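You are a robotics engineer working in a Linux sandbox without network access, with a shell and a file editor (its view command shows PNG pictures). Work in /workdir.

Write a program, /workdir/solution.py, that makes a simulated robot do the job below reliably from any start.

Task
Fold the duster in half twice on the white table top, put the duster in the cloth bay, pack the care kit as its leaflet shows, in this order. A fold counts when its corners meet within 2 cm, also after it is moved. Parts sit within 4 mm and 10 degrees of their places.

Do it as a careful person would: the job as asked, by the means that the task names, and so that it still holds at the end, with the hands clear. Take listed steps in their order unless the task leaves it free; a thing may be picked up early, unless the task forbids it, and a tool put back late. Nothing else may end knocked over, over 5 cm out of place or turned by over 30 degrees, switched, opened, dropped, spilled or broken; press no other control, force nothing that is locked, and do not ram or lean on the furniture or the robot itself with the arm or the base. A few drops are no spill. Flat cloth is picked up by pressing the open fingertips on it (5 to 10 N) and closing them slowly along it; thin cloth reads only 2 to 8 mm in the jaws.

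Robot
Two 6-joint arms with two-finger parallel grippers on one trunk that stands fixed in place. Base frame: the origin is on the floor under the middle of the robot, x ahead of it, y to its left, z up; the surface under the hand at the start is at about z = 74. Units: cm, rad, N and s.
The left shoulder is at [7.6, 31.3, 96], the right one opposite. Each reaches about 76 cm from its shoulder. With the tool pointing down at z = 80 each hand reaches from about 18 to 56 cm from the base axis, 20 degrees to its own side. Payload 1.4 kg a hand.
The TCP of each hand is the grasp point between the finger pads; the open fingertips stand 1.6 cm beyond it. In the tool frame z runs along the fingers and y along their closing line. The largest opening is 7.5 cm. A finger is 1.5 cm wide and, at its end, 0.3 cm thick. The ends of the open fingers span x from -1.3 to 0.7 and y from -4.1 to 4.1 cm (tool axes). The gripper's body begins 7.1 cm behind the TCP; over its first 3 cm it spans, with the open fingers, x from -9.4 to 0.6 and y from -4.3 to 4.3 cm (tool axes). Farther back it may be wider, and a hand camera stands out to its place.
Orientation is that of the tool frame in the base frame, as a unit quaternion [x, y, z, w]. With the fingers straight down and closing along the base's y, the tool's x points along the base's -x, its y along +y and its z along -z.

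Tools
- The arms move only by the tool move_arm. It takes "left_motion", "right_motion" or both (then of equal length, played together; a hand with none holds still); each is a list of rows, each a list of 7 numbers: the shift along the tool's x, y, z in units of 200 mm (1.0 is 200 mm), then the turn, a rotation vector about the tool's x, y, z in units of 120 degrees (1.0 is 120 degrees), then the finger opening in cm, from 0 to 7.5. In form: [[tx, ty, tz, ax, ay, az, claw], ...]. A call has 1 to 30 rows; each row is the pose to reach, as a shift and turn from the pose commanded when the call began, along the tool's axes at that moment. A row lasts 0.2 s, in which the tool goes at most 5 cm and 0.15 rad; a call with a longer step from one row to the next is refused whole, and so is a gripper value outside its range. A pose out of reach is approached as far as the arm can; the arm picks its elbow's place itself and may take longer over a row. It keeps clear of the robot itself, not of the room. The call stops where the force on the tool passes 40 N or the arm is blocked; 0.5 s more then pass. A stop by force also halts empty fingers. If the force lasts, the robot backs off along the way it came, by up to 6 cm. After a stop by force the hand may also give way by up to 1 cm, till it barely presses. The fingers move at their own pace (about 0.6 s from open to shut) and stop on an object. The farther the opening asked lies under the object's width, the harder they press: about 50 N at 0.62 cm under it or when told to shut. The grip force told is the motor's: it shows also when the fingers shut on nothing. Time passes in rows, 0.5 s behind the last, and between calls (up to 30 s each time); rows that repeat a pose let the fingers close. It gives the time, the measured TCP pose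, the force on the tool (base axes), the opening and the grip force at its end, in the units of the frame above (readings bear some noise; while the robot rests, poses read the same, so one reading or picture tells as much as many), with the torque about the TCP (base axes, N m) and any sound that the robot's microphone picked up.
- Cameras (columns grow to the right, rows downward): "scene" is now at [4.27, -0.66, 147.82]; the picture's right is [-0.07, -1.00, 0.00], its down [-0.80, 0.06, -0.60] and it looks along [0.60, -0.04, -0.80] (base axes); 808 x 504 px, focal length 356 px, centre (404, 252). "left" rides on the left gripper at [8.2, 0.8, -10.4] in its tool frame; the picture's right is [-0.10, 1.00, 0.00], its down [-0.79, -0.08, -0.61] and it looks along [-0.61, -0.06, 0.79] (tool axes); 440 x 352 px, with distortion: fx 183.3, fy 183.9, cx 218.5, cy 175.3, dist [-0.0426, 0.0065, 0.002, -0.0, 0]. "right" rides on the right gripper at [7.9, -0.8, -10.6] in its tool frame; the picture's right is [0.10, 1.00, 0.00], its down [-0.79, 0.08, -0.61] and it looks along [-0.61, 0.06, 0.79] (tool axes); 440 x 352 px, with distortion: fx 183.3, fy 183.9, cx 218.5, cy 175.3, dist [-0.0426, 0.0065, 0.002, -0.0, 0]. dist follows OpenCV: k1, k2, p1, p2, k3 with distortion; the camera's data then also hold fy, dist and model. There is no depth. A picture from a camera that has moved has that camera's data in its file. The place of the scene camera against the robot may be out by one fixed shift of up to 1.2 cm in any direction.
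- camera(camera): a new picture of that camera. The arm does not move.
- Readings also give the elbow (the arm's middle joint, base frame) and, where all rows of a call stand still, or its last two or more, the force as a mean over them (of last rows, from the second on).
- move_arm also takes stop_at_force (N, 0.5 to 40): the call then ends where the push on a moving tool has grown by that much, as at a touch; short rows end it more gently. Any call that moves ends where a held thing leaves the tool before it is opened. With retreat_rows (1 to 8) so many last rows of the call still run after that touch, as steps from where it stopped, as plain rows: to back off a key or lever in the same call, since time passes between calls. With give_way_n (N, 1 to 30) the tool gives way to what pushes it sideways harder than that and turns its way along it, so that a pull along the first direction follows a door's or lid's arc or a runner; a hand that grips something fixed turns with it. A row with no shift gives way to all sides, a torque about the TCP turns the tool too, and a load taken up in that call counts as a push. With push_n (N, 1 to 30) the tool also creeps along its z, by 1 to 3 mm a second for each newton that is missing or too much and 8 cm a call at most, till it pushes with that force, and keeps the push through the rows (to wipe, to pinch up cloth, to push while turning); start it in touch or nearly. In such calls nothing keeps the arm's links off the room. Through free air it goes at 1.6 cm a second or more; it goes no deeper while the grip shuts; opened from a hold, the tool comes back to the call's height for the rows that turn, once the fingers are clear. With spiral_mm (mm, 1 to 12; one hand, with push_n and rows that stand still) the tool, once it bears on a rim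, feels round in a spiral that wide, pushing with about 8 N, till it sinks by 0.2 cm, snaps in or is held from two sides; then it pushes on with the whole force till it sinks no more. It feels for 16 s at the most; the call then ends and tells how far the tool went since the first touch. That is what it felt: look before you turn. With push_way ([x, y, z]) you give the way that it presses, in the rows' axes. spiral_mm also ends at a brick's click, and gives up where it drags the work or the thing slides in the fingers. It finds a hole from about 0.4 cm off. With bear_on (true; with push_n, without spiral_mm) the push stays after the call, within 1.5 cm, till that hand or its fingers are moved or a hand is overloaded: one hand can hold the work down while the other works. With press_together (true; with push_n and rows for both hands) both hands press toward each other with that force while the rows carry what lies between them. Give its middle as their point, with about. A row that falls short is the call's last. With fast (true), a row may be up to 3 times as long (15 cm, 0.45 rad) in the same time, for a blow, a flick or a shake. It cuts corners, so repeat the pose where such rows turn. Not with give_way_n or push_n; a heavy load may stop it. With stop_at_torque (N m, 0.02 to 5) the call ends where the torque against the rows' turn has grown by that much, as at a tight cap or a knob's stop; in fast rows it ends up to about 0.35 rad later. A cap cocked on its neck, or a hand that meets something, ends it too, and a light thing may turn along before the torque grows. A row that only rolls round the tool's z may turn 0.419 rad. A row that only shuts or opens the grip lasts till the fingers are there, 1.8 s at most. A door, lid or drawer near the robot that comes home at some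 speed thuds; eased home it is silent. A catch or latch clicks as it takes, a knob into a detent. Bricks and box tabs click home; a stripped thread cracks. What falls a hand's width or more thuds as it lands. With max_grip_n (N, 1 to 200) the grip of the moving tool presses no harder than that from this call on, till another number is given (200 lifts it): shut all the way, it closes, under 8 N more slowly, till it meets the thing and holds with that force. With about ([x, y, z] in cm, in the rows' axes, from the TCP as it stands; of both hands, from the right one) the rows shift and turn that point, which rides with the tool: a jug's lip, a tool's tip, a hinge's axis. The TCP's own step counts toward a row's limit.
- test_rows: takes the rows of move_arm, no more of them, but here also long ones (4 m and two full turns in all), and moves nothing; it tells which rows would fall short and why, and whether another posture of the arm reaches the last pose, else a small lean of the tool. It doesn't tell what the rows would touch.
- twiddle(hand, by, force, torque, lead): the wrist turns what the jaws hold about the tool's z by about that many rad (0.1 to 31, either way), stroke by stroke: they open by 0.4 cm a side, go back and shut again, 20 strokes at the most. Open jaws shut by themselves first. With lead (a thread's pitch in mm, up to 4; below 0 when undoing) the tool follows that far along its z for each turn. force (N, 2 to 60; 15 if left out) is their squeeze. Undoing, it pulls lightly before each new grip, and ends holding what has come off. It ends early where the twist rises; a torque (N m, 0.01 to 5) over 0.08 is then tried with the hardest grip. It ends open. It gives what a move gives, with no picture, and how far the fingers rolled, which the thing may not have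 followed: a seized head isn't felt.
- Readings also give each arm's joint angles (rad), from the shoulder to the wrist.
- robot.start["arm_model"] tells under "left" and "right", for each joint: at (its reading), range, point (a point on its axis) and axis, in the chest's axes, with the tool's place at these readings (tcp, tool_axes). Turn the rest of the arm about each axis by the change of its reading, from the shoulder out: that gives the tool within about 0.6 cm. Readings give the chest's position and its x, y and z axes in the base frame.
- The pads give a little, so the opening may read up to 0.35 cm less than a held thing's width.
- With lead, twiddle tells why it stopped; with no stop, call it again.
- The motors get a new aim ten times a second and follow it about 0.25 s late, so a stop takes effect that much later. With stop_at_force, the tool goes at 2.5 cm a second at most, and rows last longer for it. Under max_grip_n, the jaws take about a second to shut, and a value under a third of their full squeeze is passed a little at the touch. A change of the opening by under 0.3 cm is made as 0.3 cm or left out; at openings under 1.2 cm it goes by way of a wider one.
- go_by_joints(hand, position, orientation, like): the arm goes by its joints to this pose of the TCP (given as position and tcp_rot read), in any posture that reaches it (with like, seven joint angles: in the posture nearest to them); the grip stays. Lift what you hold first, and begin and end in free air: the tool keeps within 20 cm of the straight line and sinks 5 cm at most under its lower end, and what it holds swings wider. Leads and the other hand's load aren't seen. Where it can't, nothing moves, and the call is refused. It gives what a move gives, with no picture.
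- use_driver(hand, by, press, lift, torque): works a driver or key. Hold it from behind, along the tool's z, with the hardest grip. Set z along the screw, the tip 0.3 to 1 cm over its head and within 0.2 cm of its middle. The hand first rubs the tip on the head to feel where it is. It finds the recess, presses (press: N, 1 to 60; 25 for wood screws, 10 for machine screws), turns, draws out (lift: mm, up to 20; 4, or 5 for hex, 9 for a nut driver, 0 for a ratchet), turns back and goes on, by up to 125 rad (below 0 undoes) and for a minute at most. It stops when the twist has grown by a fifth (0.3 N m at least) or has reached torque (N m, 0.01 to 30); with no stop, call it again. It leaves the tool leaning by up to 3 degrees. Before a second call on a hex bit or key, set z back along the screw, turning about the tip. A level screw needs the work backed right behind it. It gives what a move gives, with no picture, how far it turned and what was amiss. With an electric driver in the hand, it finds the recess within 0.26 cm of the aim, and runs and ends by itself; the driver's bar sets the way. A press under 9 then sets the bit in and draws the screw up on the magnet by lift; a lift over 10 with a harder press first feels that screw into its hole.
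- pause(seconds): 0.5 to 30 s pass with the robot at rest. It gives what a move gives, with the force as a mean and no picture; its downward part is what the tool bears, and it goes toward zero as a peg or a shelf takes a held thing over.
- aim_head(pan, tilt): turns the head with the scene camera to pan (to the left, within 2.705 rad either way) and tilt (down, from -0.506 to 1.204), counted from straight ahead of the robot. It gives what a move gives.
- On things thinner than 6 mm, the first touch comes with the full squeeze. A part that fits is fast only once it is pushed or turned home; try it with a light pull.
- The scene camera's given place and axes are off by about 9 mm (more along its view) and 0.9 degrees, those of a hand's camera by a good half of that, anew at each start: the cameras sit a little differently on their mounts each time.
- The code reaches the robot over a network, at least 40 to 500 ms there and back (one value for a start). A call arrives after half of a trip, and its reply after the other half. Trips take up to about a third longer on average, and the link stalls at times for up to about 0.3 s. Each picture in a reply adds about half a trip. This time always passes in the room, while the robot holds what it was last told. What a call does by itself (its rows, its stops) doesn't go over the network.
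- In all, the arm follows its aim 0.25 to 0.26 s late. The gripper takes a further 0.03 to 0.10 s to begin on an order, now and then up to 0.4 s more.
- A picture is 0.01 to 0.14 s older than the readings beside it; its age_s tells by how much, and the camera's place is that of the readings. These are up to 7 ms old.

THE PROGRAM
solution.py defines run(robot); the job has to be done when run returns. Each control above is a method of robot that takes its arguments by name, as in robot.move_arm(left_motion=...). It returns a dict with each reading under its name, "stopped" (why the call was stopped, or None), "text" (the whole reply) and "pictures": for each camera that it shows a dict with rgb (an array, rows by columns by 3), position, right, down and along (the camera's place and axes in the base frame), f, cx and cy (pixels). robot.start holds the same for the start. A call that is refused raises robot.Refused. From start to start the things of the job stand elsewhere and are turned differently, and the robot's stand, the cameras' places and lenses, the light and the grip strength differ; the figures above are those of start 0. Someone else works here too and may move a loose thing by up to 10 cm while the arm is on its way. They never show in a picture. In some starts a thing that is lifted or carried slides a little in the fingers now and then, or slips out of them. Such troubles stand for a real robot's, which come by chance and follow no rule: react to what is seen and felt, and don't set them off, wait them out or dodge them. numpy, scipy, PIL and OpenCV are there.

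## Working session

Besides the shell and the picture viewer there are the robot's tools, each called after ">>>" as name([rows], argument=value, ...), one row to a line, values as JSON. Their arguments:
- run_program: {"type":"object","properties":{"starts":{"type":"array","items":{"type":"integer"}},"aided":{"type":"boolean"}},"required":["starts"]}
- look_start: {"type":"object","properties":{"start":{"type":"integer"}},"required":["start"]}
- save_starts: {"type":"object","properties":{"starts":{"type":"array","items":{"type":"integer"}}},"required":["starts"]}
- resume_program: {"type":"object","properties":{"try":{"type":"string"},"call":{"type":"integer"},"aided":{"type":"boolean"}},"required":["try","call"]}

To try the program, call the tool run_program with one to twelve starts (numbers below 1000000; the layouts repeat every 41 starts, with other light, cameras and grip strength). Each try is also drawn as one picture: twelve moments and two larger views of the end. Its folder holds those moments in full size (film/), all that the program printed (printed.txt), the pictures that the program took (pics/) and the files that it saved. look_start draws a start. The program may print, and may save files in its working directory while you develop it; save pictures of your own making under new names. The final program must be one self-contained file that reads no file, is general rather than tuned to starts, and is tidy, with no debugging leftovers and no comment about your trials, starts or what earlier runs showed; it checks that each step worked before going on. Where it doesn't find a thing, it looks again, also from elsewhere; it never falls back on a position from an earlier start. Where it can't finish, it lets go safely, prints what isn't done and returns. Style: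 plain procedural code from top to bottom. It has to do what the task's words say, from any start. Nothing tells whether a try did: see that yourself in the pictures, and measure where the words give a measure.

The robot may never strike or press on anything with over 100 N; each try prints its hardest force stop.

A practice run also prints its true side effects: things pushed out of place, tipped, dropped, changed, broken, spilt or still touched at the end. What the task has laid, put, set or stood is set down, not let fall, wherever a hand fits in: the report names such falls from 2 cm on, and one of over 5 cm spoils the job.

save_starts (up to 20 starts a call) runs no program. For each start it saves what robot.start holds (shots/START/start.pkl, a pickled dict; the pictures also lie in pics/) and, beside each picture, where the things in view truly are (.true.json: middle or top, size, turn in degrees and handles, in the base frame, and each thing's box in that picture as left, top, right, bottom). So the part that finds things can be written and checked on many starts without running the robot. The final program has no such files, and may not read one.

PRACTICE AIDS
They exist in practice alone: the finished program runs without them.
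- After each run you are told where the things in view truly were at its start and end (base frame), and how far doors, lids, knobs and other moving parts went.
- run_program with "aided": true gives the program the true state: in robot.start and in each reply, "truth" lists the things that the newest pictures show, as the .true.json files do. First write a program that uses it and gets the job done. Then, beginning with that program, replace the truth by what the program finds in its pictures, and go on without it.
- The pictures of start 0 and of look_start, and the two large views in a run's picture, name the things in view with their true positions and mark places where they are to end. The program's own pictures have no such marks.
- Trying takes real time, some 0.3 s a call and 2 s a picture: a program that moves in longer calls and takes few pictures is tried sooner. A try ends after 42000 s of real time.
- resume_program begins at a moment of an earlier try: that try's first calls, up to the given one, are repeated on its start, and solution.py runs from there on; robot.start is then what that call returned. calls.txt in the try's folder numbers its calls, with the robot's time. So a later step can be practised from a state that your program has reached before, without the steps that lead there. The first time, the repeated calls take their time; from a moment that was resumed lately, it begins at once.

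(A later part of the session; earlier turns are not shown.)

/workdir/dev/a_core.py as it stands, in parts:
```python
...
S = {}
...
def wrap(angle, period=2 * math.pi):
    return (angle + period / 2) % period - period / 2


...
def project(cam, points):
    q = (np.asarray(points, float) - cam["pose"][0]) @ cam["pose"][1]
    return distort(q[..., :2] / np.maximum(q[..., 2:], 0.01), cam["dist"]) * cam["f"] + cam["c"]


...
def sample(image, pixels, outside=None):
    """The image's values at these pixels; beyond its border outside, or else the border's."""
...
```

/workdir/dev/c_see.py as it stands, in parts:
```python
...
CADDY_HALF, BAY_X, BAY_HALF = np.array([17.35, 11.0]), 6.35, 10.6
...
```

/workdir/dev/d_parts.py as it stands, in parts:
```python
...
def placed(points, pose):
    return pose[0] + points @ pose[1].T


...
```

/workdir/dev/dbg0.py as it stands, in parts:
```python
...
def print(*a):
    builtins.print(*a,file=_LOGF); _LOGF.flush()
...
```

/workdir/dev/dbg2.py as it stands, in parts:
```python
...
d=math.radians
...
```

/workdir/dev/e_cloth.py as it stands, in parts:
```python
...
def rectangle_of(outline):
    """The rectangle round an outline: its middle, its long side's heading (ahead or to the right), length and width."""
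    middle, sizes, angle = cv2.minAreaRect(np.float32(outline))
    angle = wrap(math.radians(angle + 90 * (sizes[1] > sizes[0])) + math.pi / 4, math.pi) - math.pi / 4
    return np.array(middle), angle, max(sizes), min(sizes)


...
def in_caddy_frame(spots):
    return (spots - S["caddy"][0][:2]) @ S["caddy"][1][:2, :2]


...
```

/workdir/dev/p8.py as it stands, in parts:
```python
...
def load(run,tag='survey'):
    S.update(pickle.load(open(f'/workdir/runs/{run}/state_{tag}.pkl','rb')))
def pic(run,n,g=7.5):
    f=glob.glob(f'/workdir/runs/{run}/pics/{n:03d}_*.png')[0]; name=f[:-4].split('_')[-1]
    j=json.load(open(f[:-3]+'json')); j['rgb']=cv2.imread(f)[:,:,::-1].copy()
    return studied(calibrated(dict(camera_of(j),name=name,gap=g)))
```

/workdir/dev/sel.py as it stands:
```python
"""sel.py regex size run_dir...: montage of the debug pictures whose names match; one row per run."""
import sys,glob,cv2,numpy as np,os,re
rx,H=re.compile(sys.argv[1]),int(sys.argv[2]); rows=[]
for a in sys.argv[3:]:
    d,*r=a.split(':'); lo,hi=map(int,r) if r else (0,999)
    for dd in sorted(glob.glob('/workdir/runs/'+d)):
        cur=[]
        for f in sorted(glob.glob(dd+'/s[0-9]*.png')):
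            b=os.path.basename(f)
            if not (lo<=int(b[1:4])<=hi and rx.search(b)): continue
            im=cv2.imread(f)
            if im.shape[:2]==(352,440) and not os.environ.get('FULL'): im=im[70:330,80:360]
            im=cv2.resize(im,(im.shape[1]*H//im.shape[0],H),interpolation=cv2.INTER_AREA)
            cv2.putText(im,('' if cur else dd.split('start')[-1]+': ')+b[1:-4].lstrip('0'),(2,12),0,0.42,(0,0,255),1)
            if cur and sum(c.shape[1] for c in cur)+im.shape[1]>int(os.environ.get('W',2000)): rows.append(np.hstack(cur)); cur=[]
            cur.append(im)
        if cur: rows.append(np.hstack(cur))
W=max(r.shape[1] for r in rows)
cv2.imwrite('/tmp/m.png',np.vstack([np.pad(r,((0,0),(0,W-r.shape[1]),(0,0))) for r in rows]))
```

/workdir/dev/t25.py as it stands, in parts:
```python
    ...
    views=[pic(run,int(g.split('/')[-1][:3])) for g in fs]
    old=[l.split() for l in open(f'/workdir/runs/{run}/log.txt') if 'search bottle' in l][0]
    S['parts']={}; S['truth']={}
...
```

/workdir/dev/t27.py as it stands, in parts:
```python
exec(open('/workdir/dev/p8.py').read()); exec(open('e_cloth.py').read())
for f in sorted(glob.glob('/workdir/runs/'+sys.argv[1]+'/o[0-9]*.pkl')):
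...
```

View /tmp/m.png

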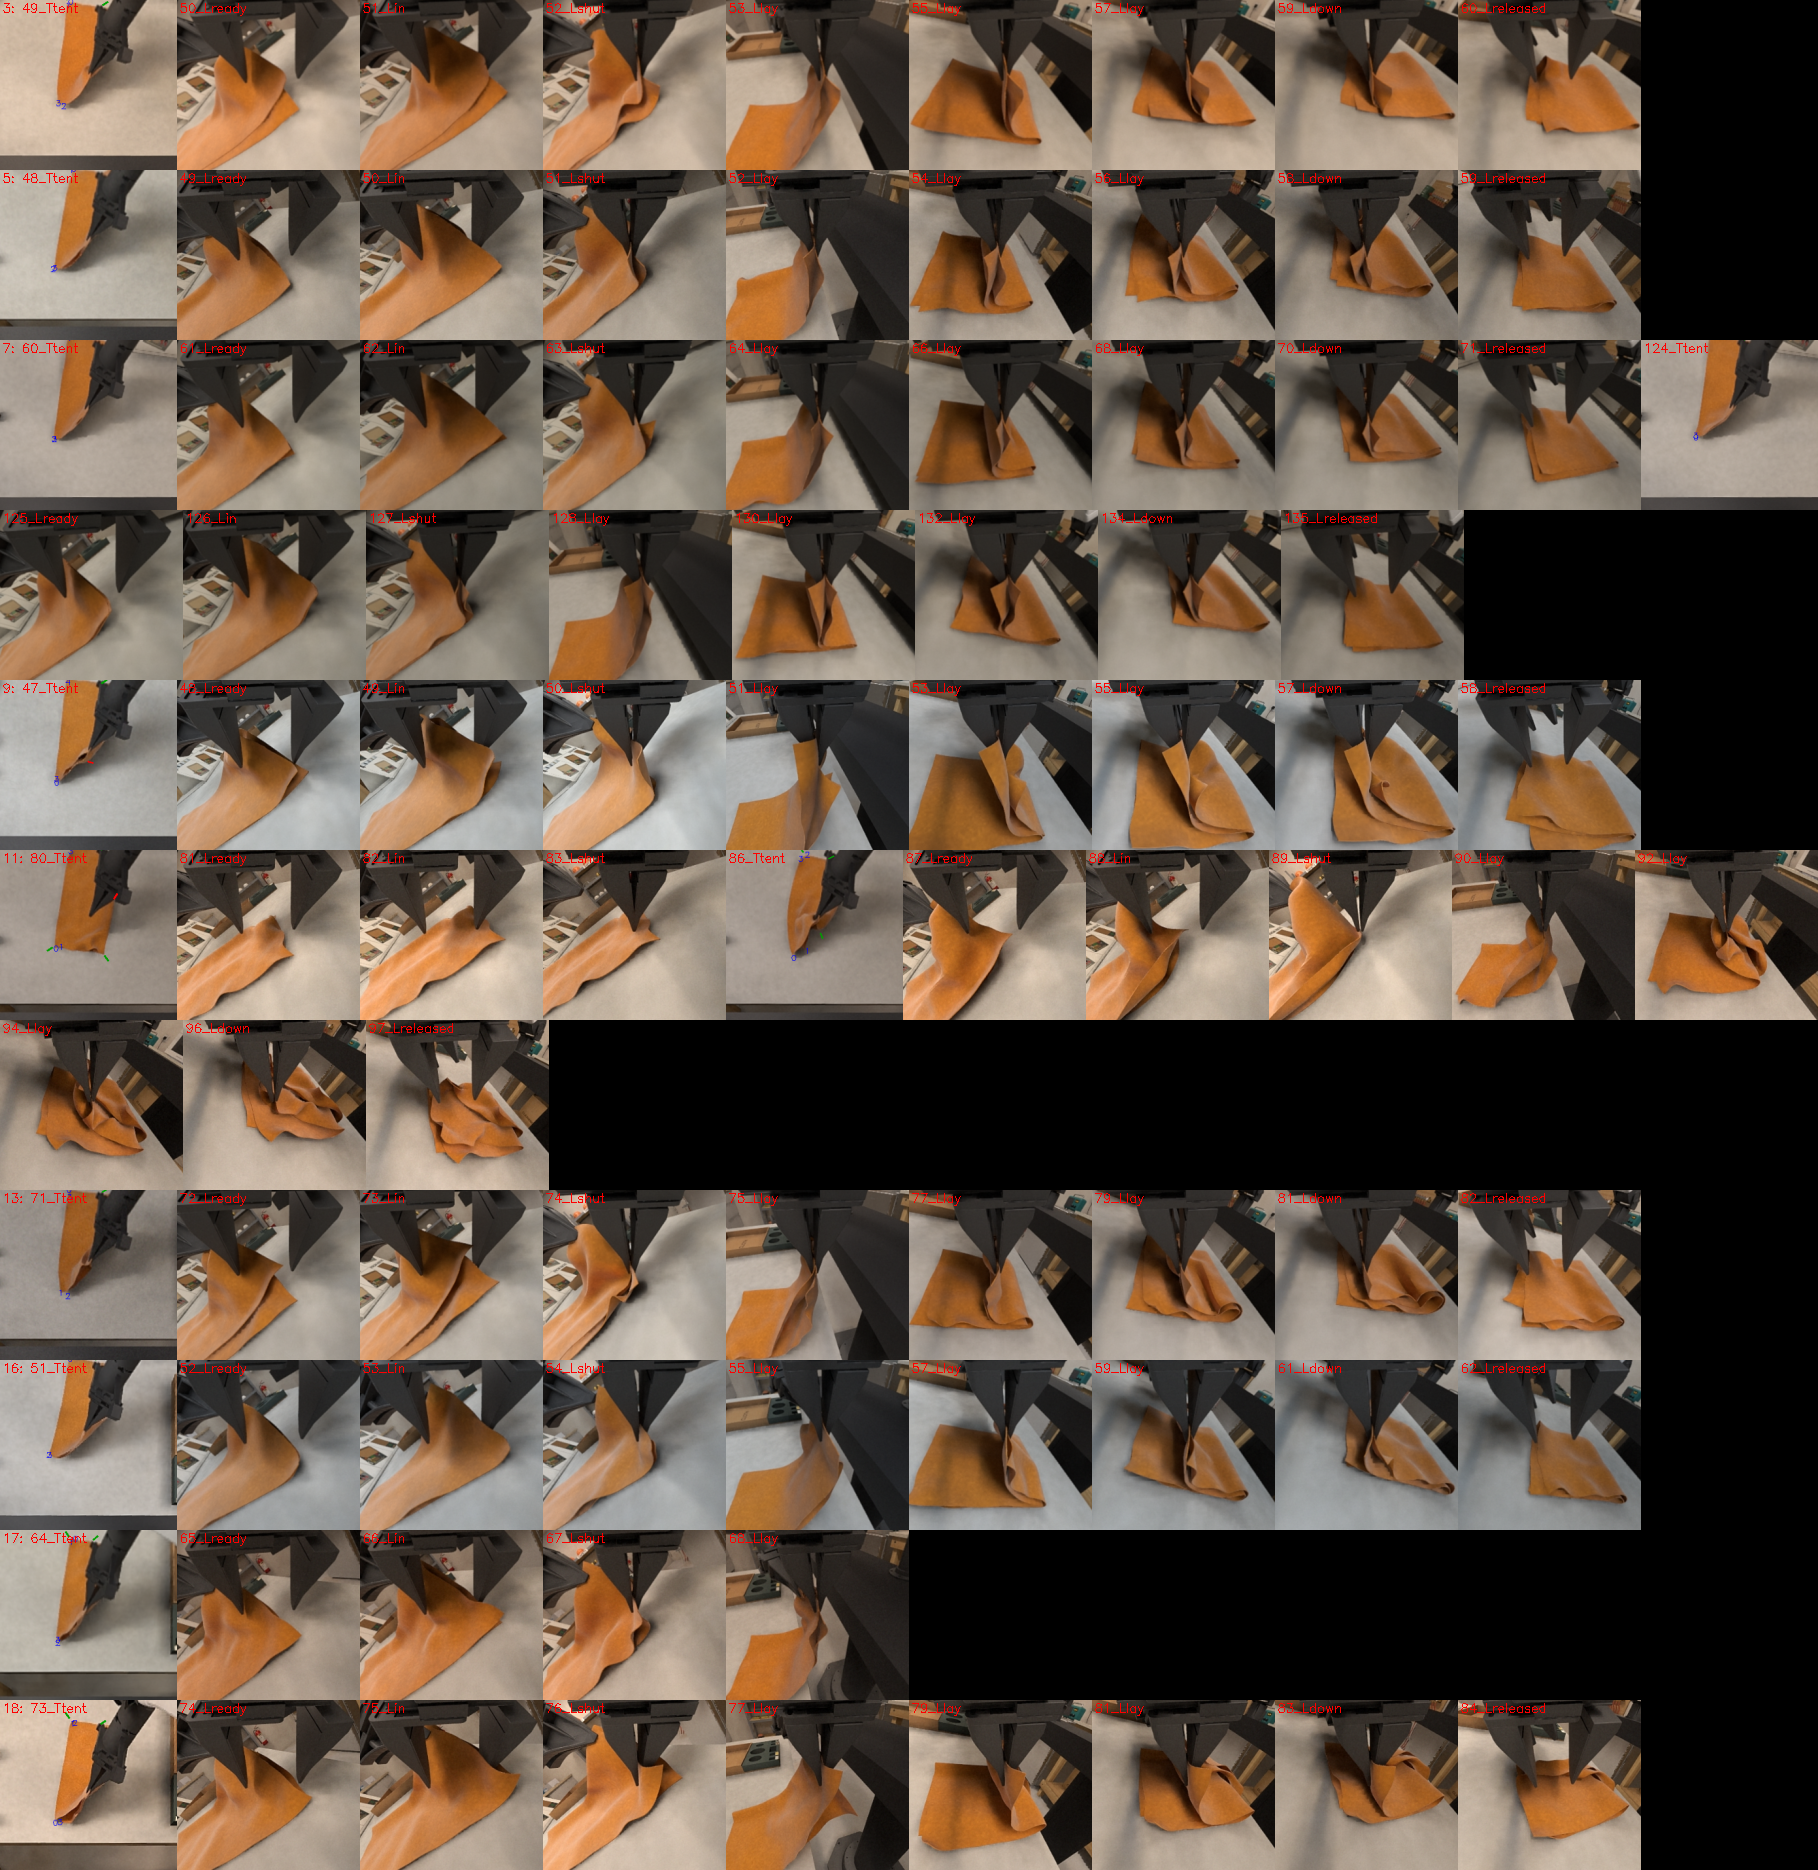

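```bash
cd /workdir/runs; for s in 3 5 7 9 11 13 16 17 18; do echo "=== $s"; grep -E "MEASURE|VERDICT|is_square|INBAY|GOT|TOW " 185_start$s/log.txt | cut -c1-160; done; for s in 1 3 5 7 9 11 13 14 16 17 18 20; do echo "== $s: $(grep -E 'Not done|In the cloth' 185_start$s/log.txt | tr '\n' '|')"; done
```

```text
=== 3
 423.4 MEASURE 1 left 1.4 0.7
 423.4 MEASURE 1 right 0.4 1.3
 423.4 VERDICT 1 True [0.5, 28.6, 1.2, 28.6, 28.7, 28.5]
 524.8 is_square 15.39847469329834 16.042659759521484 0.8982283594762213
 524.8 is_square 15.39847469329834 16.042659759521484 0.8982283594762213
 533.7 MEASURE 2 left 2.5 2.7
 533.7 VERDICT 2 True [1.8, 3.2, 3.0, 1.9, 1.4, 1.2]
 572.5 is_square 15.597932815551758 16.018333435058594 0.8947903859224116
 592.4 GOT (-1.7 0.8 0.1) (1.5 -0.0 0.0) (-0.9 1.9 0.7) max 3.3
 599.1 TOW (-1.4 0.2 0.2) (1.8 -1.2 0.0) (-0.6 0.8 0.8) max 3.5
 609.1 INBAY True [-8.46 -8.11] [7.53 9.14]
 609.1 is_square 15.576998710632324 17.470291137695312 0.8785807762524716
1055.0 MEASURE 1 left 0.8 2.3
1055.0 MEASURE 1 right 0.6 0.1
1055.0 VERDICT 1 False [28.6, 0.7, 29.0, 0.4, 29.3, 28.3]
=== 5
 457.3 MEASURE 1 left 0.8 0.7
 457.3 MEASURE 1 right 0.9 0.6
 457.3 VERDICT 1 True [0.7, 28.7, 1.1, 29.2, 29.3, 28.6]
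 566.0 is_square 14.957002639770508 14.96679401397705 0.9227291047277807
 566.0 is_square 14.957002639770508 14.96679401397705 0.9227291047277807
 574.5 MEASURE 2 left 1.0 1.4
 574.5 VERDICT 2 True [1.0, 1.3, 1.2, 1.1, 0.8, 0.2]
 617.1 is_square 14.83774185180664 15.651495933532715 0.9257734804012782
 638.9 GOT (-0.7 0.7 0.0) (0.7 0.6 0.0) (-0.5 1.0 0.0) max 1.4
 646.3 TOW (0.1 0.5 0.1) (1.0 -0.2 0.0) (-0.0 0.3 0.4) max 1.2
 656.6 INBAY True [ -8.85 -10.4 ] [6.91 5.97]
 656.6 is_square 15.66392993927002 15.892047882080078 0.8467935088683799
 659.5 MEASURE 3 right 0.7 0.9
 659.5 VERDICT 3 True [0.6, 1.2, 1.3, 0.6, 1.2, 0.4]
=== 7
 607.8 MEASURE 1 left 0.8 1.1
 607.8 MEASURE 1 right 1.2 0.6
 607.8 VERDICT 1 True [1.4, 29.6, 1.1, 29.3, 29.4, 29.5]
 706.5 is_square 14.923554420471191 15.300874710083008 0.9555948764530149
 706.5 is_square 14.923554420471191 15.300874710083008 0.9555948764530149
 714.4 MEASURE 2 left 2.0 1.9
 714.4 VERDICT 2 True [1.1, 1.3, 1.0, 0.2, 1.0, 1.0]
 753.0 is_square 14.934024810791016 15.060912132263184 0.9693004740084291
 773.3 GOT (-0.3 1.0 0.2) (-0.1 0.9 0.3) (-1.1 0.9 0.9) max 1.7
 780.1 TOW (-0.1 0.4 0.2) (-0.1 0.4 0.5) (-0.4 0.9 0.0) max 0.9
 789.6 INBAY True [-7.07 -5.88] [9.53 9.  ]
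 789.6 is_square 14.928231239318848 15.220717430114746 0.7984700895133041
1132.2 MEASURE 1 left 1.0 1.1
1132.2 MEASURE 1 right 0.7 1.2
1132.2 VERDICT 1 True [28.9, 0.7, 29.0, 0.9, 29.4, 28.5]
1231.8 is_square 14.601234436035156 14.926630973815918 0.9278651392519798
1231.8 is_square 14.601234436035156 14.926630973815918 0.9278651392519798
1240.0 MEASURE 2 left 0.6 0.9
1240.0 VERDICT 2 True [1.1, 0.6, 1.3, 0.4, 0.9, 1.4]
1277.3 is_square 15.151226043701172 15.508557319641113 0.8997639066627168
1297.6 GOT (0.3 0.5 0.1) (1.2 0.1 0.3) (0.9 0.3 0.2) max 1.3
1304.5 TOW (0.0 0.0 1.3) (0.1 0.0 1.8) (0.0 0.0 2.2) max 2.2
1314.2 INBAY True [ -8.91 -10.67] [7.89 7.02]
1314.2 is_square 15.184870719909668 16.22486686706543 0.8177231996511694
=== 9
 481.8 MEASURE 1 left 1.7 1.2
 481.8 MEASURE 1 right 0.6 0.5
 481.8 VERDICT 1 True [28.5, 0.8, 28.4, 1.5, 29.2, 27.7]
 590.5 is_square 15.626692771911621 16.56089973449707 0.8403663349930904
 590.5 is_square 15.626692771911621 16.56089973449707 0.8403663349930904
=== 11
1080.8 MEASURE 1 left 0.8 0.7
1080.8 MEASURE 1 right 0.8 1.0
1080.8 VERDICT 1 True [1.3, 28.8, 2.1, 27.8, 29.3, 27.4]
1260.9 is_square 14.876667976379395 15.712141036987305 0.8939639044401401
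1260.9 is_square 14.876667976379395 15.712141036987305 0.8939639044401401
1269.4 MEASURE 2 left 4.2 5.7
1269.4 VERDICT 2 False [16.8, 17.5, 2.8, 3.7, 2.2, 17.0]
=== 13
 781.6 MEASURE 1 left 0.9 1.3
 781.6 MEASURE 1 right 1.6 0.4
 781.6 VERDICT 1 True [29.0, 0.2, 28.1, 1.7, 29.2, 27.9]
 878.4 is_square 14.993881225585938 15.164995193481445 0.909253895667943
 878.4 is_square 14.993881225585938 15.164995193481445 0.909253895667943
 887.3 MEASURE 2 left 2.8 3.4
 887.3 VERDICT 2 False [1.1, 3.9, 5.5, 2.4, 3.7, 2.1]
=== 16
 506.5 MEASURE 1 left 1.0 0.3
 506.5 MEASURE 1 right 0.8 1.1
 506.5 VERDICT 1 True [0.7, 28.8, 0.3, 28.4, 28.2, 29.0]
 617.2 is_square 14.852785110473633 14.931575775146484 0.9540413987426064
 617.2 is_square 14.852785110473633 14.931575775146484 0.9540413987426064
 626.4 MEASURE 2 left 2.5 2.5
 626.4 VERDICT 2 True [0.5, 0.4, 1.9, 1.9, 0.6, 2.2]
 670.1 is_square 14.712374687194824 14.869864463806152 0.9633381157699787
 691.6 GOT (0.5 0.2 0.0) (0.1 0.1 0.2) (-1.8 -0.0 0.3) max 2.3
 698.7 TOW (0.0 0.0 0.6) (-0.1 -1.3 0.3) (-2.5 -1.1 0.3) max 2.7
 708.0 INBAY True [-8.69 -6.14] [7.69 9.49]
 708.0 is_square 15.625001907348633 16.375 0.9040904240109343
=== 17
 713.8 MEASURE 1 left 0.0 1.2
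 713.8 MEASURE 1 right 1.7 0.8
 713.8 VERDICT 1 True [1.9, 28.8, 0.7, 29.0, 29.7, 28.2]
=== 18
 818.1 MEASURE 1 left 1.6 1.8
 818.1 MEASURE 1 right 1.4 1.0
 818.1 VERDICT 1 True [28.1, 1.4, 28.7, 1.7, 28.5, 28.4]
 920.3 is_square 15.088278770446777 17.987390518188477 0.8641875165353831
 920.3 is_square 15.088278770446777 17.987390518188477 0.8641875165353831
== 1: 1079.9 Not done: folding the duster and putting it in the cloth bay (time).|1594.5 Not done: packing the part 'bottle' (the part 'bottle' is not to be found).|2200.5 In the cloth bay: nothing. Packed: pot, tin, cork, black, brown, yellow, white, bottle|
== 3: 1066.0 Not done: folding the duster and putting it in the cloth bay (time).|1624.1 In the cloth bay: nothing. Packed: pot, tin, bottle, cork, black, brown, yellow, white|
== 5: 1167.7 In the cloth bay: the folded duster. Packed: pot, tin, bottle, cork, black, brown, yellow, white|
== 7: 1314.2 Not done: folding the duster and putting it in the cloth bay (time).|1812.8 In the cloth bay: nothing. Packed: pot, tin, bottle, cork, black, brown, yellow, white|
== 9: 1105.0 Not done: folding the duster and putting it in the cloth bay (time).|1197.1 Not done: packing the part 'tin' (no hand can take it where it is).|1292.7 Not done: packing the part 'cork' (no hand can take it where it is).|1594.8 Not done: packing the part 'tin' (no hand can take it where it is).|1622.5 Not done: packing the part 'cork' (no hand can take it where it is).|1624.3 In the cloth bay: nothing. Packed: pot, bottle, black, brown, yellow, white|
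== 11: 1279.7 Not done: folding the duster and putting it in the cloth bay (time).|1836.9 In the cloth bay: nothing. Packed: pot, tin, bottle, cork, black, brown, yellow, white|
== 13: 1041.2 Not done: folding the duster and putting it in the cloth bay (time).|1467.5 In the cloth bay: nothing. Packed: pot, tin, bottle, cork, black, brown, yellow, white|
== 14: 1031.7 Not done: folding the duster and putting it in the cloth bay (time).|1249.2 Not done: packing the part 'pot' (the part 'bottle' is not to be found).|1447.0 Not done: packing the part 'tin' (the part 'cork' is not to be found).|1511.1 Not done: packing the part 'bottle' (the part 'black' is not to be found).|1678.1 Not done: packing the part 'cork' (the part 'cork' is not to be found).|1742.6 Not done: packing the part 'black' (the part 'black' is not to be found).|2040.9 Not done: packing the part 'white' (the part 'white' is not to be found).|2371.3 Not done: packing the part 'bottle' (the part 'bottle' is not to be found).|2611.0 In the cloth bay: nothing. Packed: brown, yellow, pot, tin, cork, black, white|
== 16: 1115.9 Not done: folding the duster and putting it in the cloth bay (time).|1649.5 In the cloth bay: nothing. Packed: pot, tin, bottle, cork, black, brown, yellow, white|
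== 17: 1039.1 Not done: folding the duster and putting it in the cloth bay (time).|1584.9 In the cloth bay: nothing. Packed: pot, tin, bottle, cork, black, brown, yellow, white|
== 18: 1002.7 Not done: folding the duster and putting it in the cloth bay (time).|1449.0 In the cloth bay: nothing. Packed: pot, tin, bottle, cork, black, brown, yellow, white|
== 20:  986.9 Not done: folding the duster and putting it in the cloth bay (time).|1488.5 In the cloth bay: nothing. Packed: pot, tin, bottle, cork, black, brown, yellow, white|
```

```bash
cd /workdir/dev; W=2000 python3 sel.py 'chk[23]|_got|_tow' 250 185_start3 185_start5 185_start7 185_start13 185_start16
```

```text
(no output)
```

View /tmp/m.png

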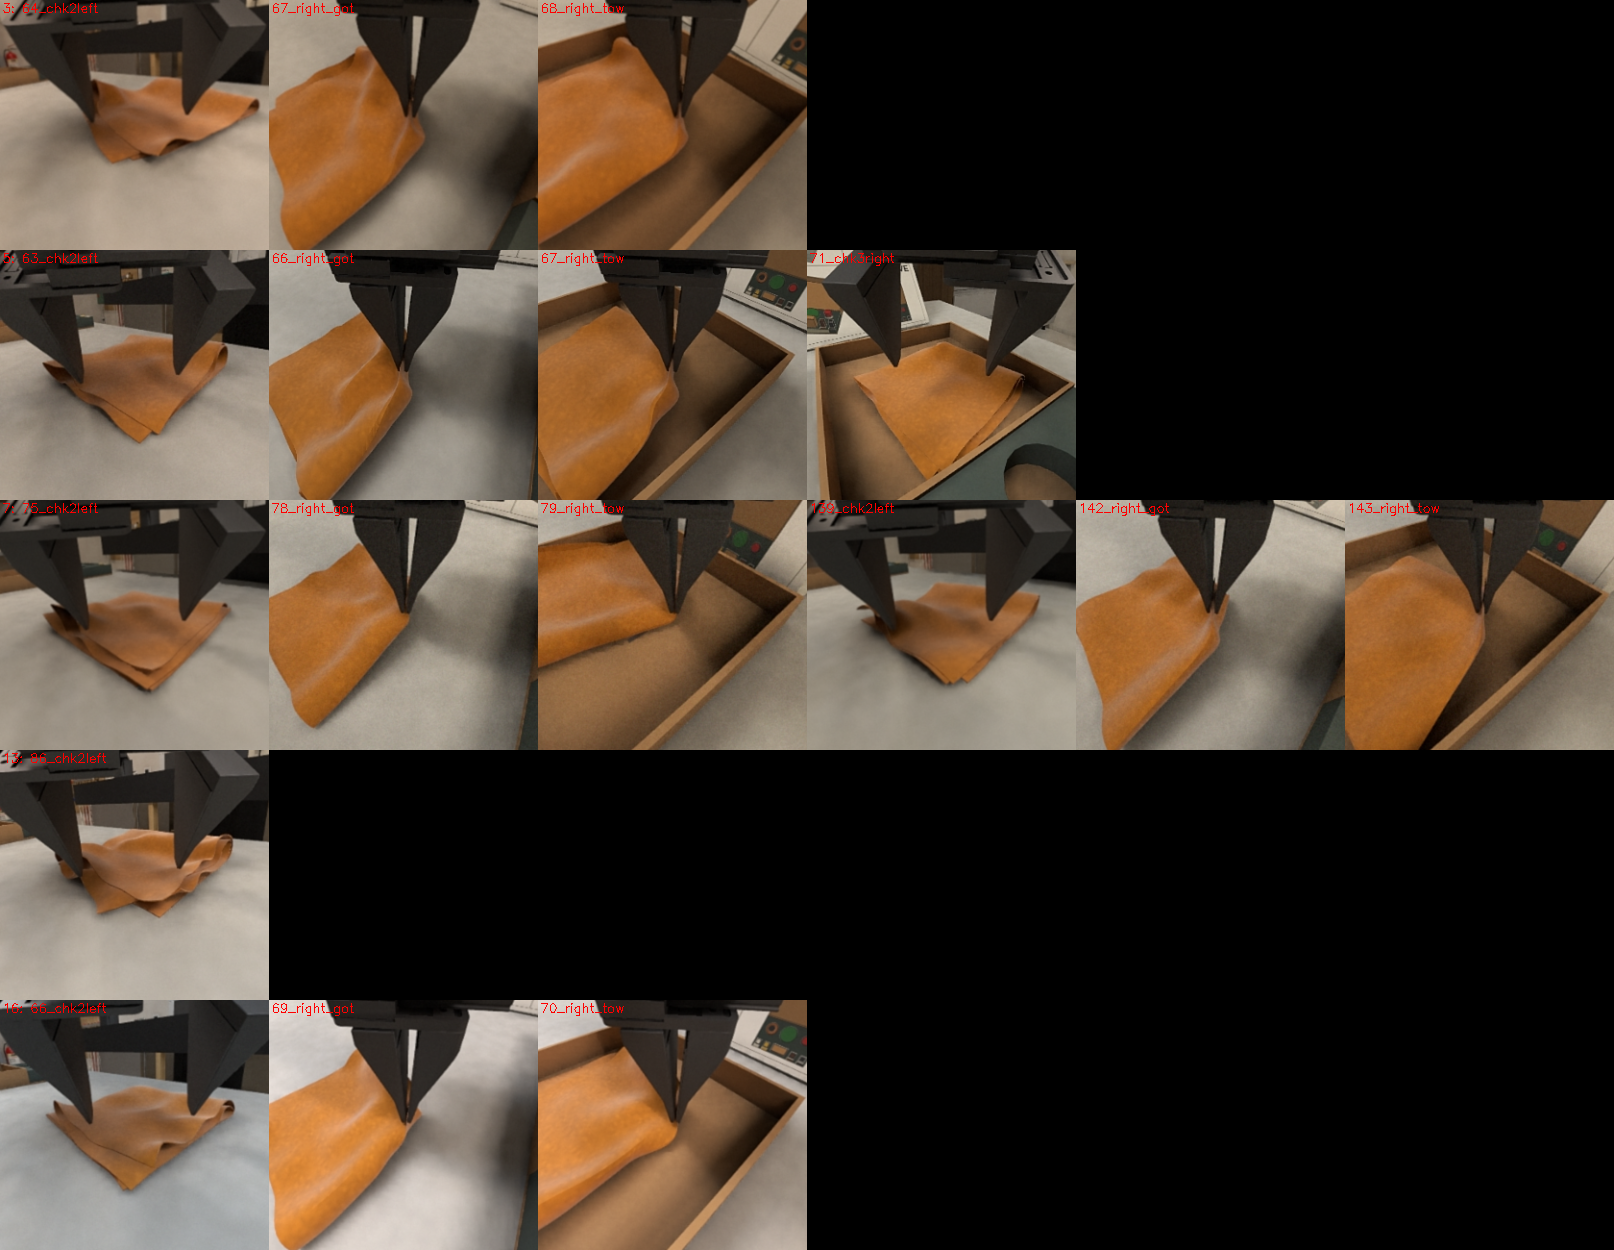

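```bash
cd /workdir/dev; cat p8.py; cat dbg2.py; grep -n "MARK bay\|top .* loop" ../runs/185_start7/log.txt | sed -n 1,30p | cut -c1-200; ls ../runs/185_start7/pics | head -5; ls ../runs/185_start7/pics | wc -l; ls ../runs/185_start*/state_bay*
```

```text
import os; os.chdir('/workdir/dev')
for f in('a_core','b_cal','c_see','d_parts'): exec(open(f+'.py').read())
import pickle,glob,json,sys
np.set_printoptions(suppress=True,precision=2,linewidth=200)
TN={'pot':'touch up pot','tin':'green beeswax tin','bottle':'worktop oil bottle','cork':'cork block',**{c:c+' filler stick' for c in ("black", "brown", "yellow", "white")}}
accepted=lambda *a:True
def load(run,tag='survey'):
    S.update(pickle.load(open(f'/workdir/runs/{run}/state_{tag}.pkl','rb')))
def pic(run,n,g=7.5):
    f=glob.glob(f'/workdir/runs/{run}/pics/{n:03d}_*.png')[0]; name=f[:-4].split('_')[-1]
    j=json.load(open(f[:-3]+'json')); j['rgb']=cv2.imread(f)[:,:,::-1].copy()
    return studied(calibrated(dict(camera_of(j),name=name,gap=g)))


import pickle, builtins
_LOGF=open('log.txt','w')
def print(*a):
    builtins.print('%6.1f'%S.get('last',{}).get('time',0),*a,file=_LOGF); _LOGF.flush()
np.set_printoptions(suppress=True,precision=2,linewidth=200)
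d=math.radians
_N=[0]
TN={'pot':'touch up pot','tin':'green beeswax tin','bottle':'worktop oil bottle','cork':'cork block',**{c:c+' filler stick' for c in ("black", "brown", "yellow", "white")}}
def tr():
    t=S.get('truth',{}).get('duster')
    return t and (t['own_corners'],t['lies_open'],t['top_z'])
def keep(cam,tag,pts=(),shapes=(),k=1):
    _N[0]+=1
    im=cv2.resize(cam['rgb'][:,:,::-1],None,fx=k,fy=k,interpolation=cv2.INTER_CUBIC).copy()
    for p in pts:
        u=(project(cam,p)+.5)*k-.5; cv2.drawMarker(im,(int(round(u[0])),int(round(u[1]))),(255,0,0),cv2.MARKER_CROSS,9,1)
    for sh,pose in shapes:
        _,px,_,ok=edges_seen(sh,cam,pose[0][None],pose[1])
        for u in (px[ok]+.5)*k-.5: cv2.circle(im,(int(round(u[0])),int(round(u[1]))),0,(255,255,0),-1)
    cv2.imwrite(f's{_N[0]:03d}_{tag}.png',im if cam['name']=='scene' else im[::-1,::-1])
def snap(name='scene',tag=''):
    c=picture(name); keep(c,name+tag); print('snap',_N[0],name,tag,tr()); return c
def st(h,tag=''):
    l=S['last']; print(tag,h,'p',S['pose'][h][0],'aim',S['aim'][h][0],'F',l[h+'_ft_force'],'T',l[h+'_wrist_torque'],'gap',l[h+'_finger_gap'],l[h+'_gripper_force'],l['stopped'])
def top(tag='',cam=None,pts=(),k=7,c=None):
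    cam=cam or picture('scene'); _N[0]+=1
    c=c if c is not None else S['zone']['middle']
    x1,y1=c[0]+25,c[1]+25
    X,Y=np.meshgrid(x1-np.arange(50*k)/k,y1-np.arange(50*k)/k,indexing='ij')
    im=sample(cam['rgb'],project(cam,np.stack([X,Y,0*X+74.2],-1)))[:,:,::-1].copy()
    t=S['truth'].get('duster')
    if t:
        for i,q in enumerate(t['own_corners']): cv2.putText(im,str(i),(int((y1-q[1])*k)-4,int((x1-q[0])*k)+4),0,0.5,(255,0,0),1)
    for q in pts: cv2.drawMarker(im,(int((y1-q[1])*k),int((x1-q[0])*k)),(0,160,0),cv2.MARKER_CROSS,9,1)
    cv2.imwrite(f's{_N[0]:03d}_{tag}.png',im)
    print('top',_N[0],tag,tr())
    return cam
def dist():
    if not tr(): return
    C=np.array(tr()[0]); print('   dist',[round(norm(C[i]-C[j]),1) for i,j in((0,1),(1,2),(2,3),(3,0),(0,2),(1,3))])
def dump(tag):
    pickle.dump({k:v for k,v in S.items() if k not in('robot','last')},open(f'state_{tag}.pkl','wb'))
57: 220.1 top 12 loop ([[35.4, -12.6, 74.1], [43.7, -16.1, 74.1], [33.9, -11.5, 77.5], [33.6, 4.1, 74.1]], 0.21, 79.5) area 158 [9.0, 11.3, 16.0, 16.8, 3.9, 22.6]
73: 292.1 top 15 loop ([[55.6, -15.7, 74.8], [54.2, -17.1, 74.1], [42.9, 7.0, 74.2], [47.4, 11.7, 74.1]], 0.37, 77.1) area 334 [2.1, 26.6, 6.5, 28.6, 26.0, 29.6]
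87: 379.9 top 18 loop ([[50.0, -20.6, 75.3], [48.1, -8.5, 74.3], [49.9, 18.1, 74.2], [32.6, -2.4, 75.0]], 0.42, 78.5) area 344 [12.3, 26.7, 26.8, 25.2, 38.7, 16.7]
98: 426.6 top 21 loop ([[41.9, -11.5, 74.1], [49.5, 3.8, 74.2], [50.6, 25.9, 74.6], [29.5, 13.4, 75.5]], 0.55, 77.7) area 462 [17.1, 22.1, 24.5, 27.9, 38.4, 22.2]
123: 490.6 top 29 loop ([[51.6, -15.7, 74.1], [29.3, -15.4, 74.1], [30.0, 13.3, 74.1], [51.9, 13.4, 75.0]], 0.83, 75.8) area 701 [22.3, 28.7, 21.9, 29.1, 36.2, 36.6]
145: 543.5 top 37 loop ([[27.6, -16.8, 74.1], [49.8, -15.9, 74.2], [49.3, 13.1, 74.6], [27.6, 12.6, 74.4]], 0.89, 75.4) area 737 [22.2, 29.0, 21.7, 29.4, 36.9, 36.1]
185: 618.5 top 57 loop ([[43.5, -13.9, 75.4], [42.8, -14.1, 74.2], [43.2, 15.5, 74.1], [43.6, 15.4, 75.1]], 0.51, 75.9) area 421 [1.4, 29.6, 1.1, 29.3, 29.4, 29.5]
187: 642.2 top 58 loop ([[63.8, 3.9, 75.4], [63.9, 3.2, 74.2], [35.1, 7.8, 74.3], [35.0, 7.9, 75.2]], 0.5, 75.9) area 422 [1.4, 29.2, 0.9, 29.1, 29.0, 29.3]
214: 705.2 top 72 loop ([[41.6, 7.2, 74.4], [41.9, 6.2, 74.1], [41.1, 6.6, 75.0], [41.8, 7.1, 74.4]], 0.27, 76.5) area 218 [1.1, 1.3, 1.0, 0.2, 1.0, 1.0]
228: 751.6 top 76 loop ([[27.3, -7.4, 74.4], [28.2, -7.7, 74.1], [27.1, -8.4, 75.0], [27.5, -7.4, 74.4]], 0.27, 75.9) area 218 [1.0, 1.6, 1.2, 0.2, 1.2, 0.8]
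244: 788.3 top 80 loop ([[38.7, -34.0, 77.3], [39.1, -33.9, 77.1], [38.2, -34.2, 77.1], [38.7, -34.0, 77.6]], 0.25, 77.6) area 181 [0.5, 0.9, 0.7, 0.3, 0.6, 0.6]
245: 789.6 MARK bay80
249: 789.6 top 81 loop ([[38.7, -34.0, 77.3], [39.1, -33.9, 77.1], [38.2, -34.2, 77.1], [38.7, -34.0, 77.6]], 0.25, 77.6) area 182 [0.5, 0.9, 0.7, 0.3, 0.6, 0.6]
265: 868.6 top 84 loop ([[57.9, 9.0, 76.8], [36.7, -3.7, 75.3], [50.4, -18.4, 75.8], [47.2, 9.4, 75.7]], 0.45, 78.5) area 406 [24.8, 20.1, 28.0, 10.8, 28.4, 16.8]
283: 915.1 top 87 loop ([[45.9, 12.4, 74.1], [30.0, 12.9, 74.6], [36.0, -2.1, 74.7], [45.7, 21.3, 74.2]], 0.39, 77.7) area 318 [15.9, 16.2, 25.3, 8.9, 17.6, 17.8]
297: 961.8 top 90 loop ([[59.0, 0.8, 74.1], [46.0, 6.7, 75.0], [42.7, -12.3, 75.2], [63.7, 1.1, 76.0]], 0.45, 78.3) area 381 [14.3, 19.3, 24.9, 5.1, 20.9, 18.6]
314:1011.1 top 93 loop ([[39.5, 10.9, 74.1], [31.1, -16.2, 74.9], [45.2, -22.2, 77.3], [46.7, 3.7, 74.4]], 0.64, 77.7) area 552 [28.4, 15.5, 26.1, 10.2, 33.7, 25.3]
341:1068.0 top 101 loop ([[49.9, 12.3, 74.3], [50.5, -15.8, 75.3], [27.6, -16.9, 74.8], [27.5, 12.6, 74.1]], 0.89, 75.3) area 737 [28.1, 22.9, 29.5, 22.4, 36.7, 36.6]
381:1142.9 top 121 loop ([[43.5, 14.9, 74.3], [43.1, -14.0, 74.1], [43.6, -14.5, 74.3], [43.9, 14.5, 75.0]], 0.5, 75.2) area 424 [28.9, 0.7, 29.0, 0.9, 29.4, 28.5]
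383:1166.9 top 122 loop ([[35.3, 7.8, 74.4], [64.0, 3.6, 74.1], [64.5, 4.0, 74.2], [35.6, 8.0, 75.0]], 0.51, 75.1) area 425 [29.0, 0.6, 29.2, 0.7, 29.4, 28.8]
410:1230.5 top 136 loop ([[41.4, 8.8, 74.3], [40.3, 8.7, 74.0], [40.6, 9.2, 74.1], [41.7, 8.6, 74.3]], 0.25, 76.4) area 202 [1.1, 0.6, 1.3, 0.4, 0.9, 1.4]
422:1275.9 top 140 loop ([[24.8, -10.4, 74.3], [24.7, -11.3, 74.0], [24.3, -10.8, 74.1], [25.1, -10.1, 74.3]], 0.26, 75.9) area 211 [1.0, 0.6, 1.1, 0.4, 0.7, 1.3]
438:1312.8 top 144 loop ([[32.4, -40.7, 76.7], [32.4, -40.7, 74.5], [32.4, -40.7, 75.7], [32.4, -40.6, 76.3]], 0.26, 76.7) area 201 [2.2, 1.2, 0.6, 0.4, 1.0, 1.8]
439:1314.2 MARK bay144
443:1314.2 top 145 loop ([[32.4, -40.7, 76.7], [32.4, -40.7, 74.5], [32.4, -40.7, 75.7], [32.4, -40.6, 76.3]], 0.26, 76.7) area 201 [2.2, 1.2, 0.6, 0.4, 1.0, 1.8]
000_left.json
000_left.png
000_right.json
000_right.png
000_scene.json
656
../runs/185_start16/state_bay71.pkl
../runs/185_start3/state_bay69.pkl
../runs/185_start5/state_bay68.pkl
../runs/185_start7/state_bay144.pkl
../runs/185_start7/state_bay80.pkl
```

```bash
cd /workdir/dev; head -5 ../runs/185_start7/calls.txt; grep -n "pause" ../runs/185_start7/calls.txt | head -20; cat > t28.py <<'EOF'
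exec(open('p8.py').read())
import re
src=open('e_cloth.py').read(); exec('\n'.join(l for l in src.split('\n') if '# DEV' not in l))
ims=[]
for f in sorted(glob.glob('/workdir/runs/'+sys.argv[1]+'/state_bay*.pkl')):
    run=f.split('/')[3]; tag=f.split('state_')[1][:-4]; load(run,tag)
    t=float([l for l in open(f'/workdir/runs/{run}/log.txt') if 'MARK '+tag in l][0].split()[0])
    n=0
    for l in open(f'/workdir/runs/{run}/calls.txt'):
        m=re.search(r'([\d.]+) s',l)
        if m and float(m.group(1))>t: break
        n+='camera' in l
    for k in (n,n-1,n-2,n-3):
        v=pic(run,k)
        if v['name']=='scene': break
    o,T,g=pickle.load(open(f'/workdir/runs/{run}/o{int(tag[3:]):03d}.pkl','rb'))
    K=12; X,Y=np.meshgrid(16-np.arange(32*K)/K,16-np.arange(32*K)/K,indexing='ij')
    im=sample(v['rgb'],project(v,placed(np.stack([X+BAY_X,Y,0*X+0.6],-1),S['caddy'])))[:,:,::-1].copy()
    px=lambda q:tuple(int(a) for a in ((16-(in_caddy_frame(np.array(q[:2]))-[BAY_X,0]))*K)[::-1])
    for q in o[::2]: cv2.circle(im,px(q),0,(255,255,0),-1)
    for q in T[0]: cv2.circle(im,px(np.array(q[:2])+g),2,(255,0,0),-1)
    cv2.rectangle(im,(int((16-BAY_HALF)*K),)*2,(int((16+BAY_HALF)*K),)*2,(0,255,0),1)
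    cv2.putText(im,run+tag,(2,12),0,0.45,(0,0,255),1); ims.append(im)
    m,a,L,W=rectangle_of(o); print(run,tag,S['caddy'][0],in_caddy_frame(m)-[BAY_X,0],wrap(a,math.pi/2),S['open corner'],in_caddy_frame(np.array(T[0])[:,:2].mean(0)+g)-[BAY_X,0])
while len(ims)%5: ims.append(ims[0]*0)
cv2.imwrite('/tmp/m.png',np.vstack([np.hstack(ims[i:i+5]) for i in range(0,len(ims),5)]))
EOF
python3 t28.py '185*'
```

```text
1 0.1 s test_rows
2 0.2 s test_rows
3 0.3 s test_rows
4 0.4 s test_rows
5 3.6 s move_arm
9:9 9.0 s pause
13:13 13.0 s pause
17:17 17.5 s pause
21:21 20.7 s pause
25:25 24.3 s pause
29:29 27.6 s pause
33:33 31.9 s pause
37:37 36.0 s pause
434:434 492.4 s pause
470:470 545.4 s pause
526:526 643.6 s pause
565:565 706.5 s pause
584:584 753.0 s pause
604:604 789.6 s pause
759:759 1069.9 s pause
815:815 1168.2 s pause
854:854 1231.8 s pause
871:871 1277.3 s pause
891:891 1314.2 s pause
893:893 1315.6 s pauseTraceback (most recent call last):
  File "/workdir/dev/t28.py", line 14, in <module>
    v=pic(run,k)
  File "<string>", line 10, in pic
IndexError: list index out of range
```

View /tmp/m.png

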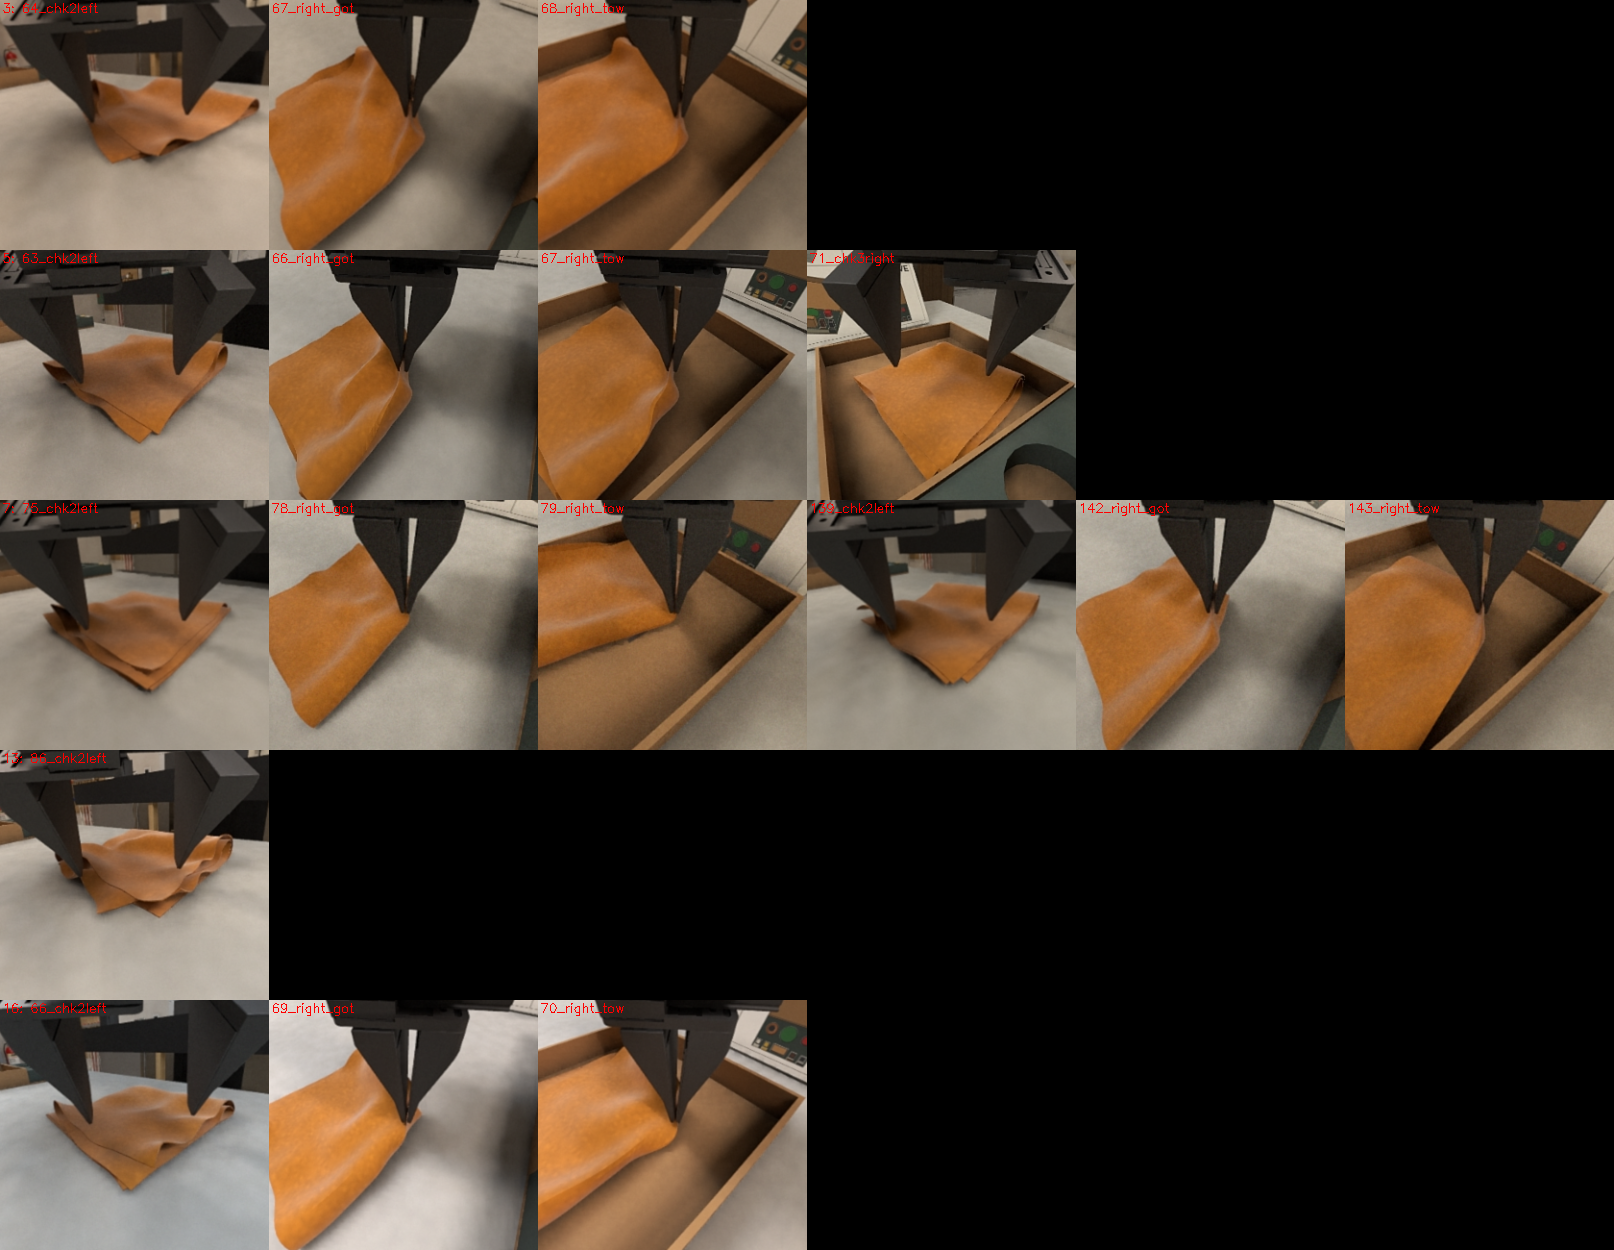

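```bash
cd /workdir/dev; ls ../runs/185_start7/pics | grep png | sed -n '150,156p'; sed -n 600,606p ../runs/185_start7/calls.txt; python3 - <<'EOF'
s=open('t28.py').read()
s=s.replace("        n+='camera' in l\n","        if 'camera' in l and float(m.group(1))<t-0.3: n=int(l.split()[0])\n")
s=s.replace("for k in (n,n-1,n-2,n-3):","for k in (n,):")
open('t28.py','w').write(s)
EOF
python3 t28.py '185*'
```

```text
275_left.png
277_left.png
283_scene.png
285_left.png
288_left.png
293_left.png
295_left.png
600 780.2 s camera
601 782.9 s move_arm
602 788.3 s move_arm
603 788.4 s camera
604 789.6 s pause
605 789.7 s camera
606 790.0 s cameraTraceback (most recent call last):
  File "/workdir/dev/t28.py", line 14, in <module>
    v=pic(run,k)
  File "<string>", line 10, in pic
IndexError: list index out of range
```

```bash
cd /workdir/dev; python3 - <<'EOF'
import glob,os
L=[l.split() for l in open('/workdir/runs/185_start7/calls.txt')]
print(set(l[3] for l in L))
P=sorted(int(os.path.basename(f).split('_')[0]) for f in glob.glob('/workdir/runs/185_start7/pics/*.png'))
print(P[:20],len(P),P[-3:]); C=[int(l[0]) for l in L if l[3]=='camera']; print(C[:20],len(C))
EOF
```

```text
{'aim_head', 'move_arm', 'camera', 'test_rows', 'pause'}
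[0, 0, 0, 7, 10, 11, 15, 16, 20, 21, 24, 25, 29, 30, 33, 34, 38, 39, 43, 44] 328 [1454, 1456, 1458]
[7, 10, 11, 14, 15, 18, 19, 22, 23, 26, 27, 30, 31, 34, 35, 38, 39, 42, 170, 172] 325
```

```bash
cd /workdir/dev; cat >> p8.py <<'EOF'
def pic_at(run,t,name=None):
    """Number of the last picture (of this camera) taken up to robot time t."""
    L=[l.split() for l in open(f'/workdir/runs/{run}/calls.txt')]
    P=sorted((int(os.path.basename(f).split('_')[0]),f[:-4].split('_')[-1]) for f in glob.glob(f'/workdir/runs/{run}/pics/*.png'))
    C=[float(l[1]) for l in L if l[3]=='camera']; P=P[len(P)-len(C):]
    return [n for (n,c),tt in zip(P,C) if tt<=t+0.05 and name in(None,c)][-1]
EOF
python3 - <<'EOF'
s=open('t28.py').read()
s=s.replace("for k in (n,):","for k in (pic_at(run,t-0.3,'scene'),):")
open('t28.py','w').write(s)
EOF
python3 t28.py '185*'
```

```text
185_start16 bay71 [ 39.38 -34.37  74.  ] [-0.5   1.68] 0.0 2.310208380338428 [-8.    8.92]
185_start3 bay69 [ 38.46 -44.45  74.  ] [-0.45  0.55] 0.04169334731114205 2.3098117200204595 [-8.03  7.25]
185_start5 bay68 [ 43.2  -44.49  74.  ] [-0.79 -1.83] 0.12023957604344826 2.3085466769193763 [-9.71  4.45]
185_start7 bay144 [ 36.25 -44.28  74.  ] [-1.54 -2.1 ] 0.2952224256642939 2.266726046923171 [-10.48   3.44]
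185_start7 bay80 [ 36.25 -44.28  74.  ] [1.1  2.38] -0.1734422275749905 2.266726046923171 [-4.5  10.36]
```

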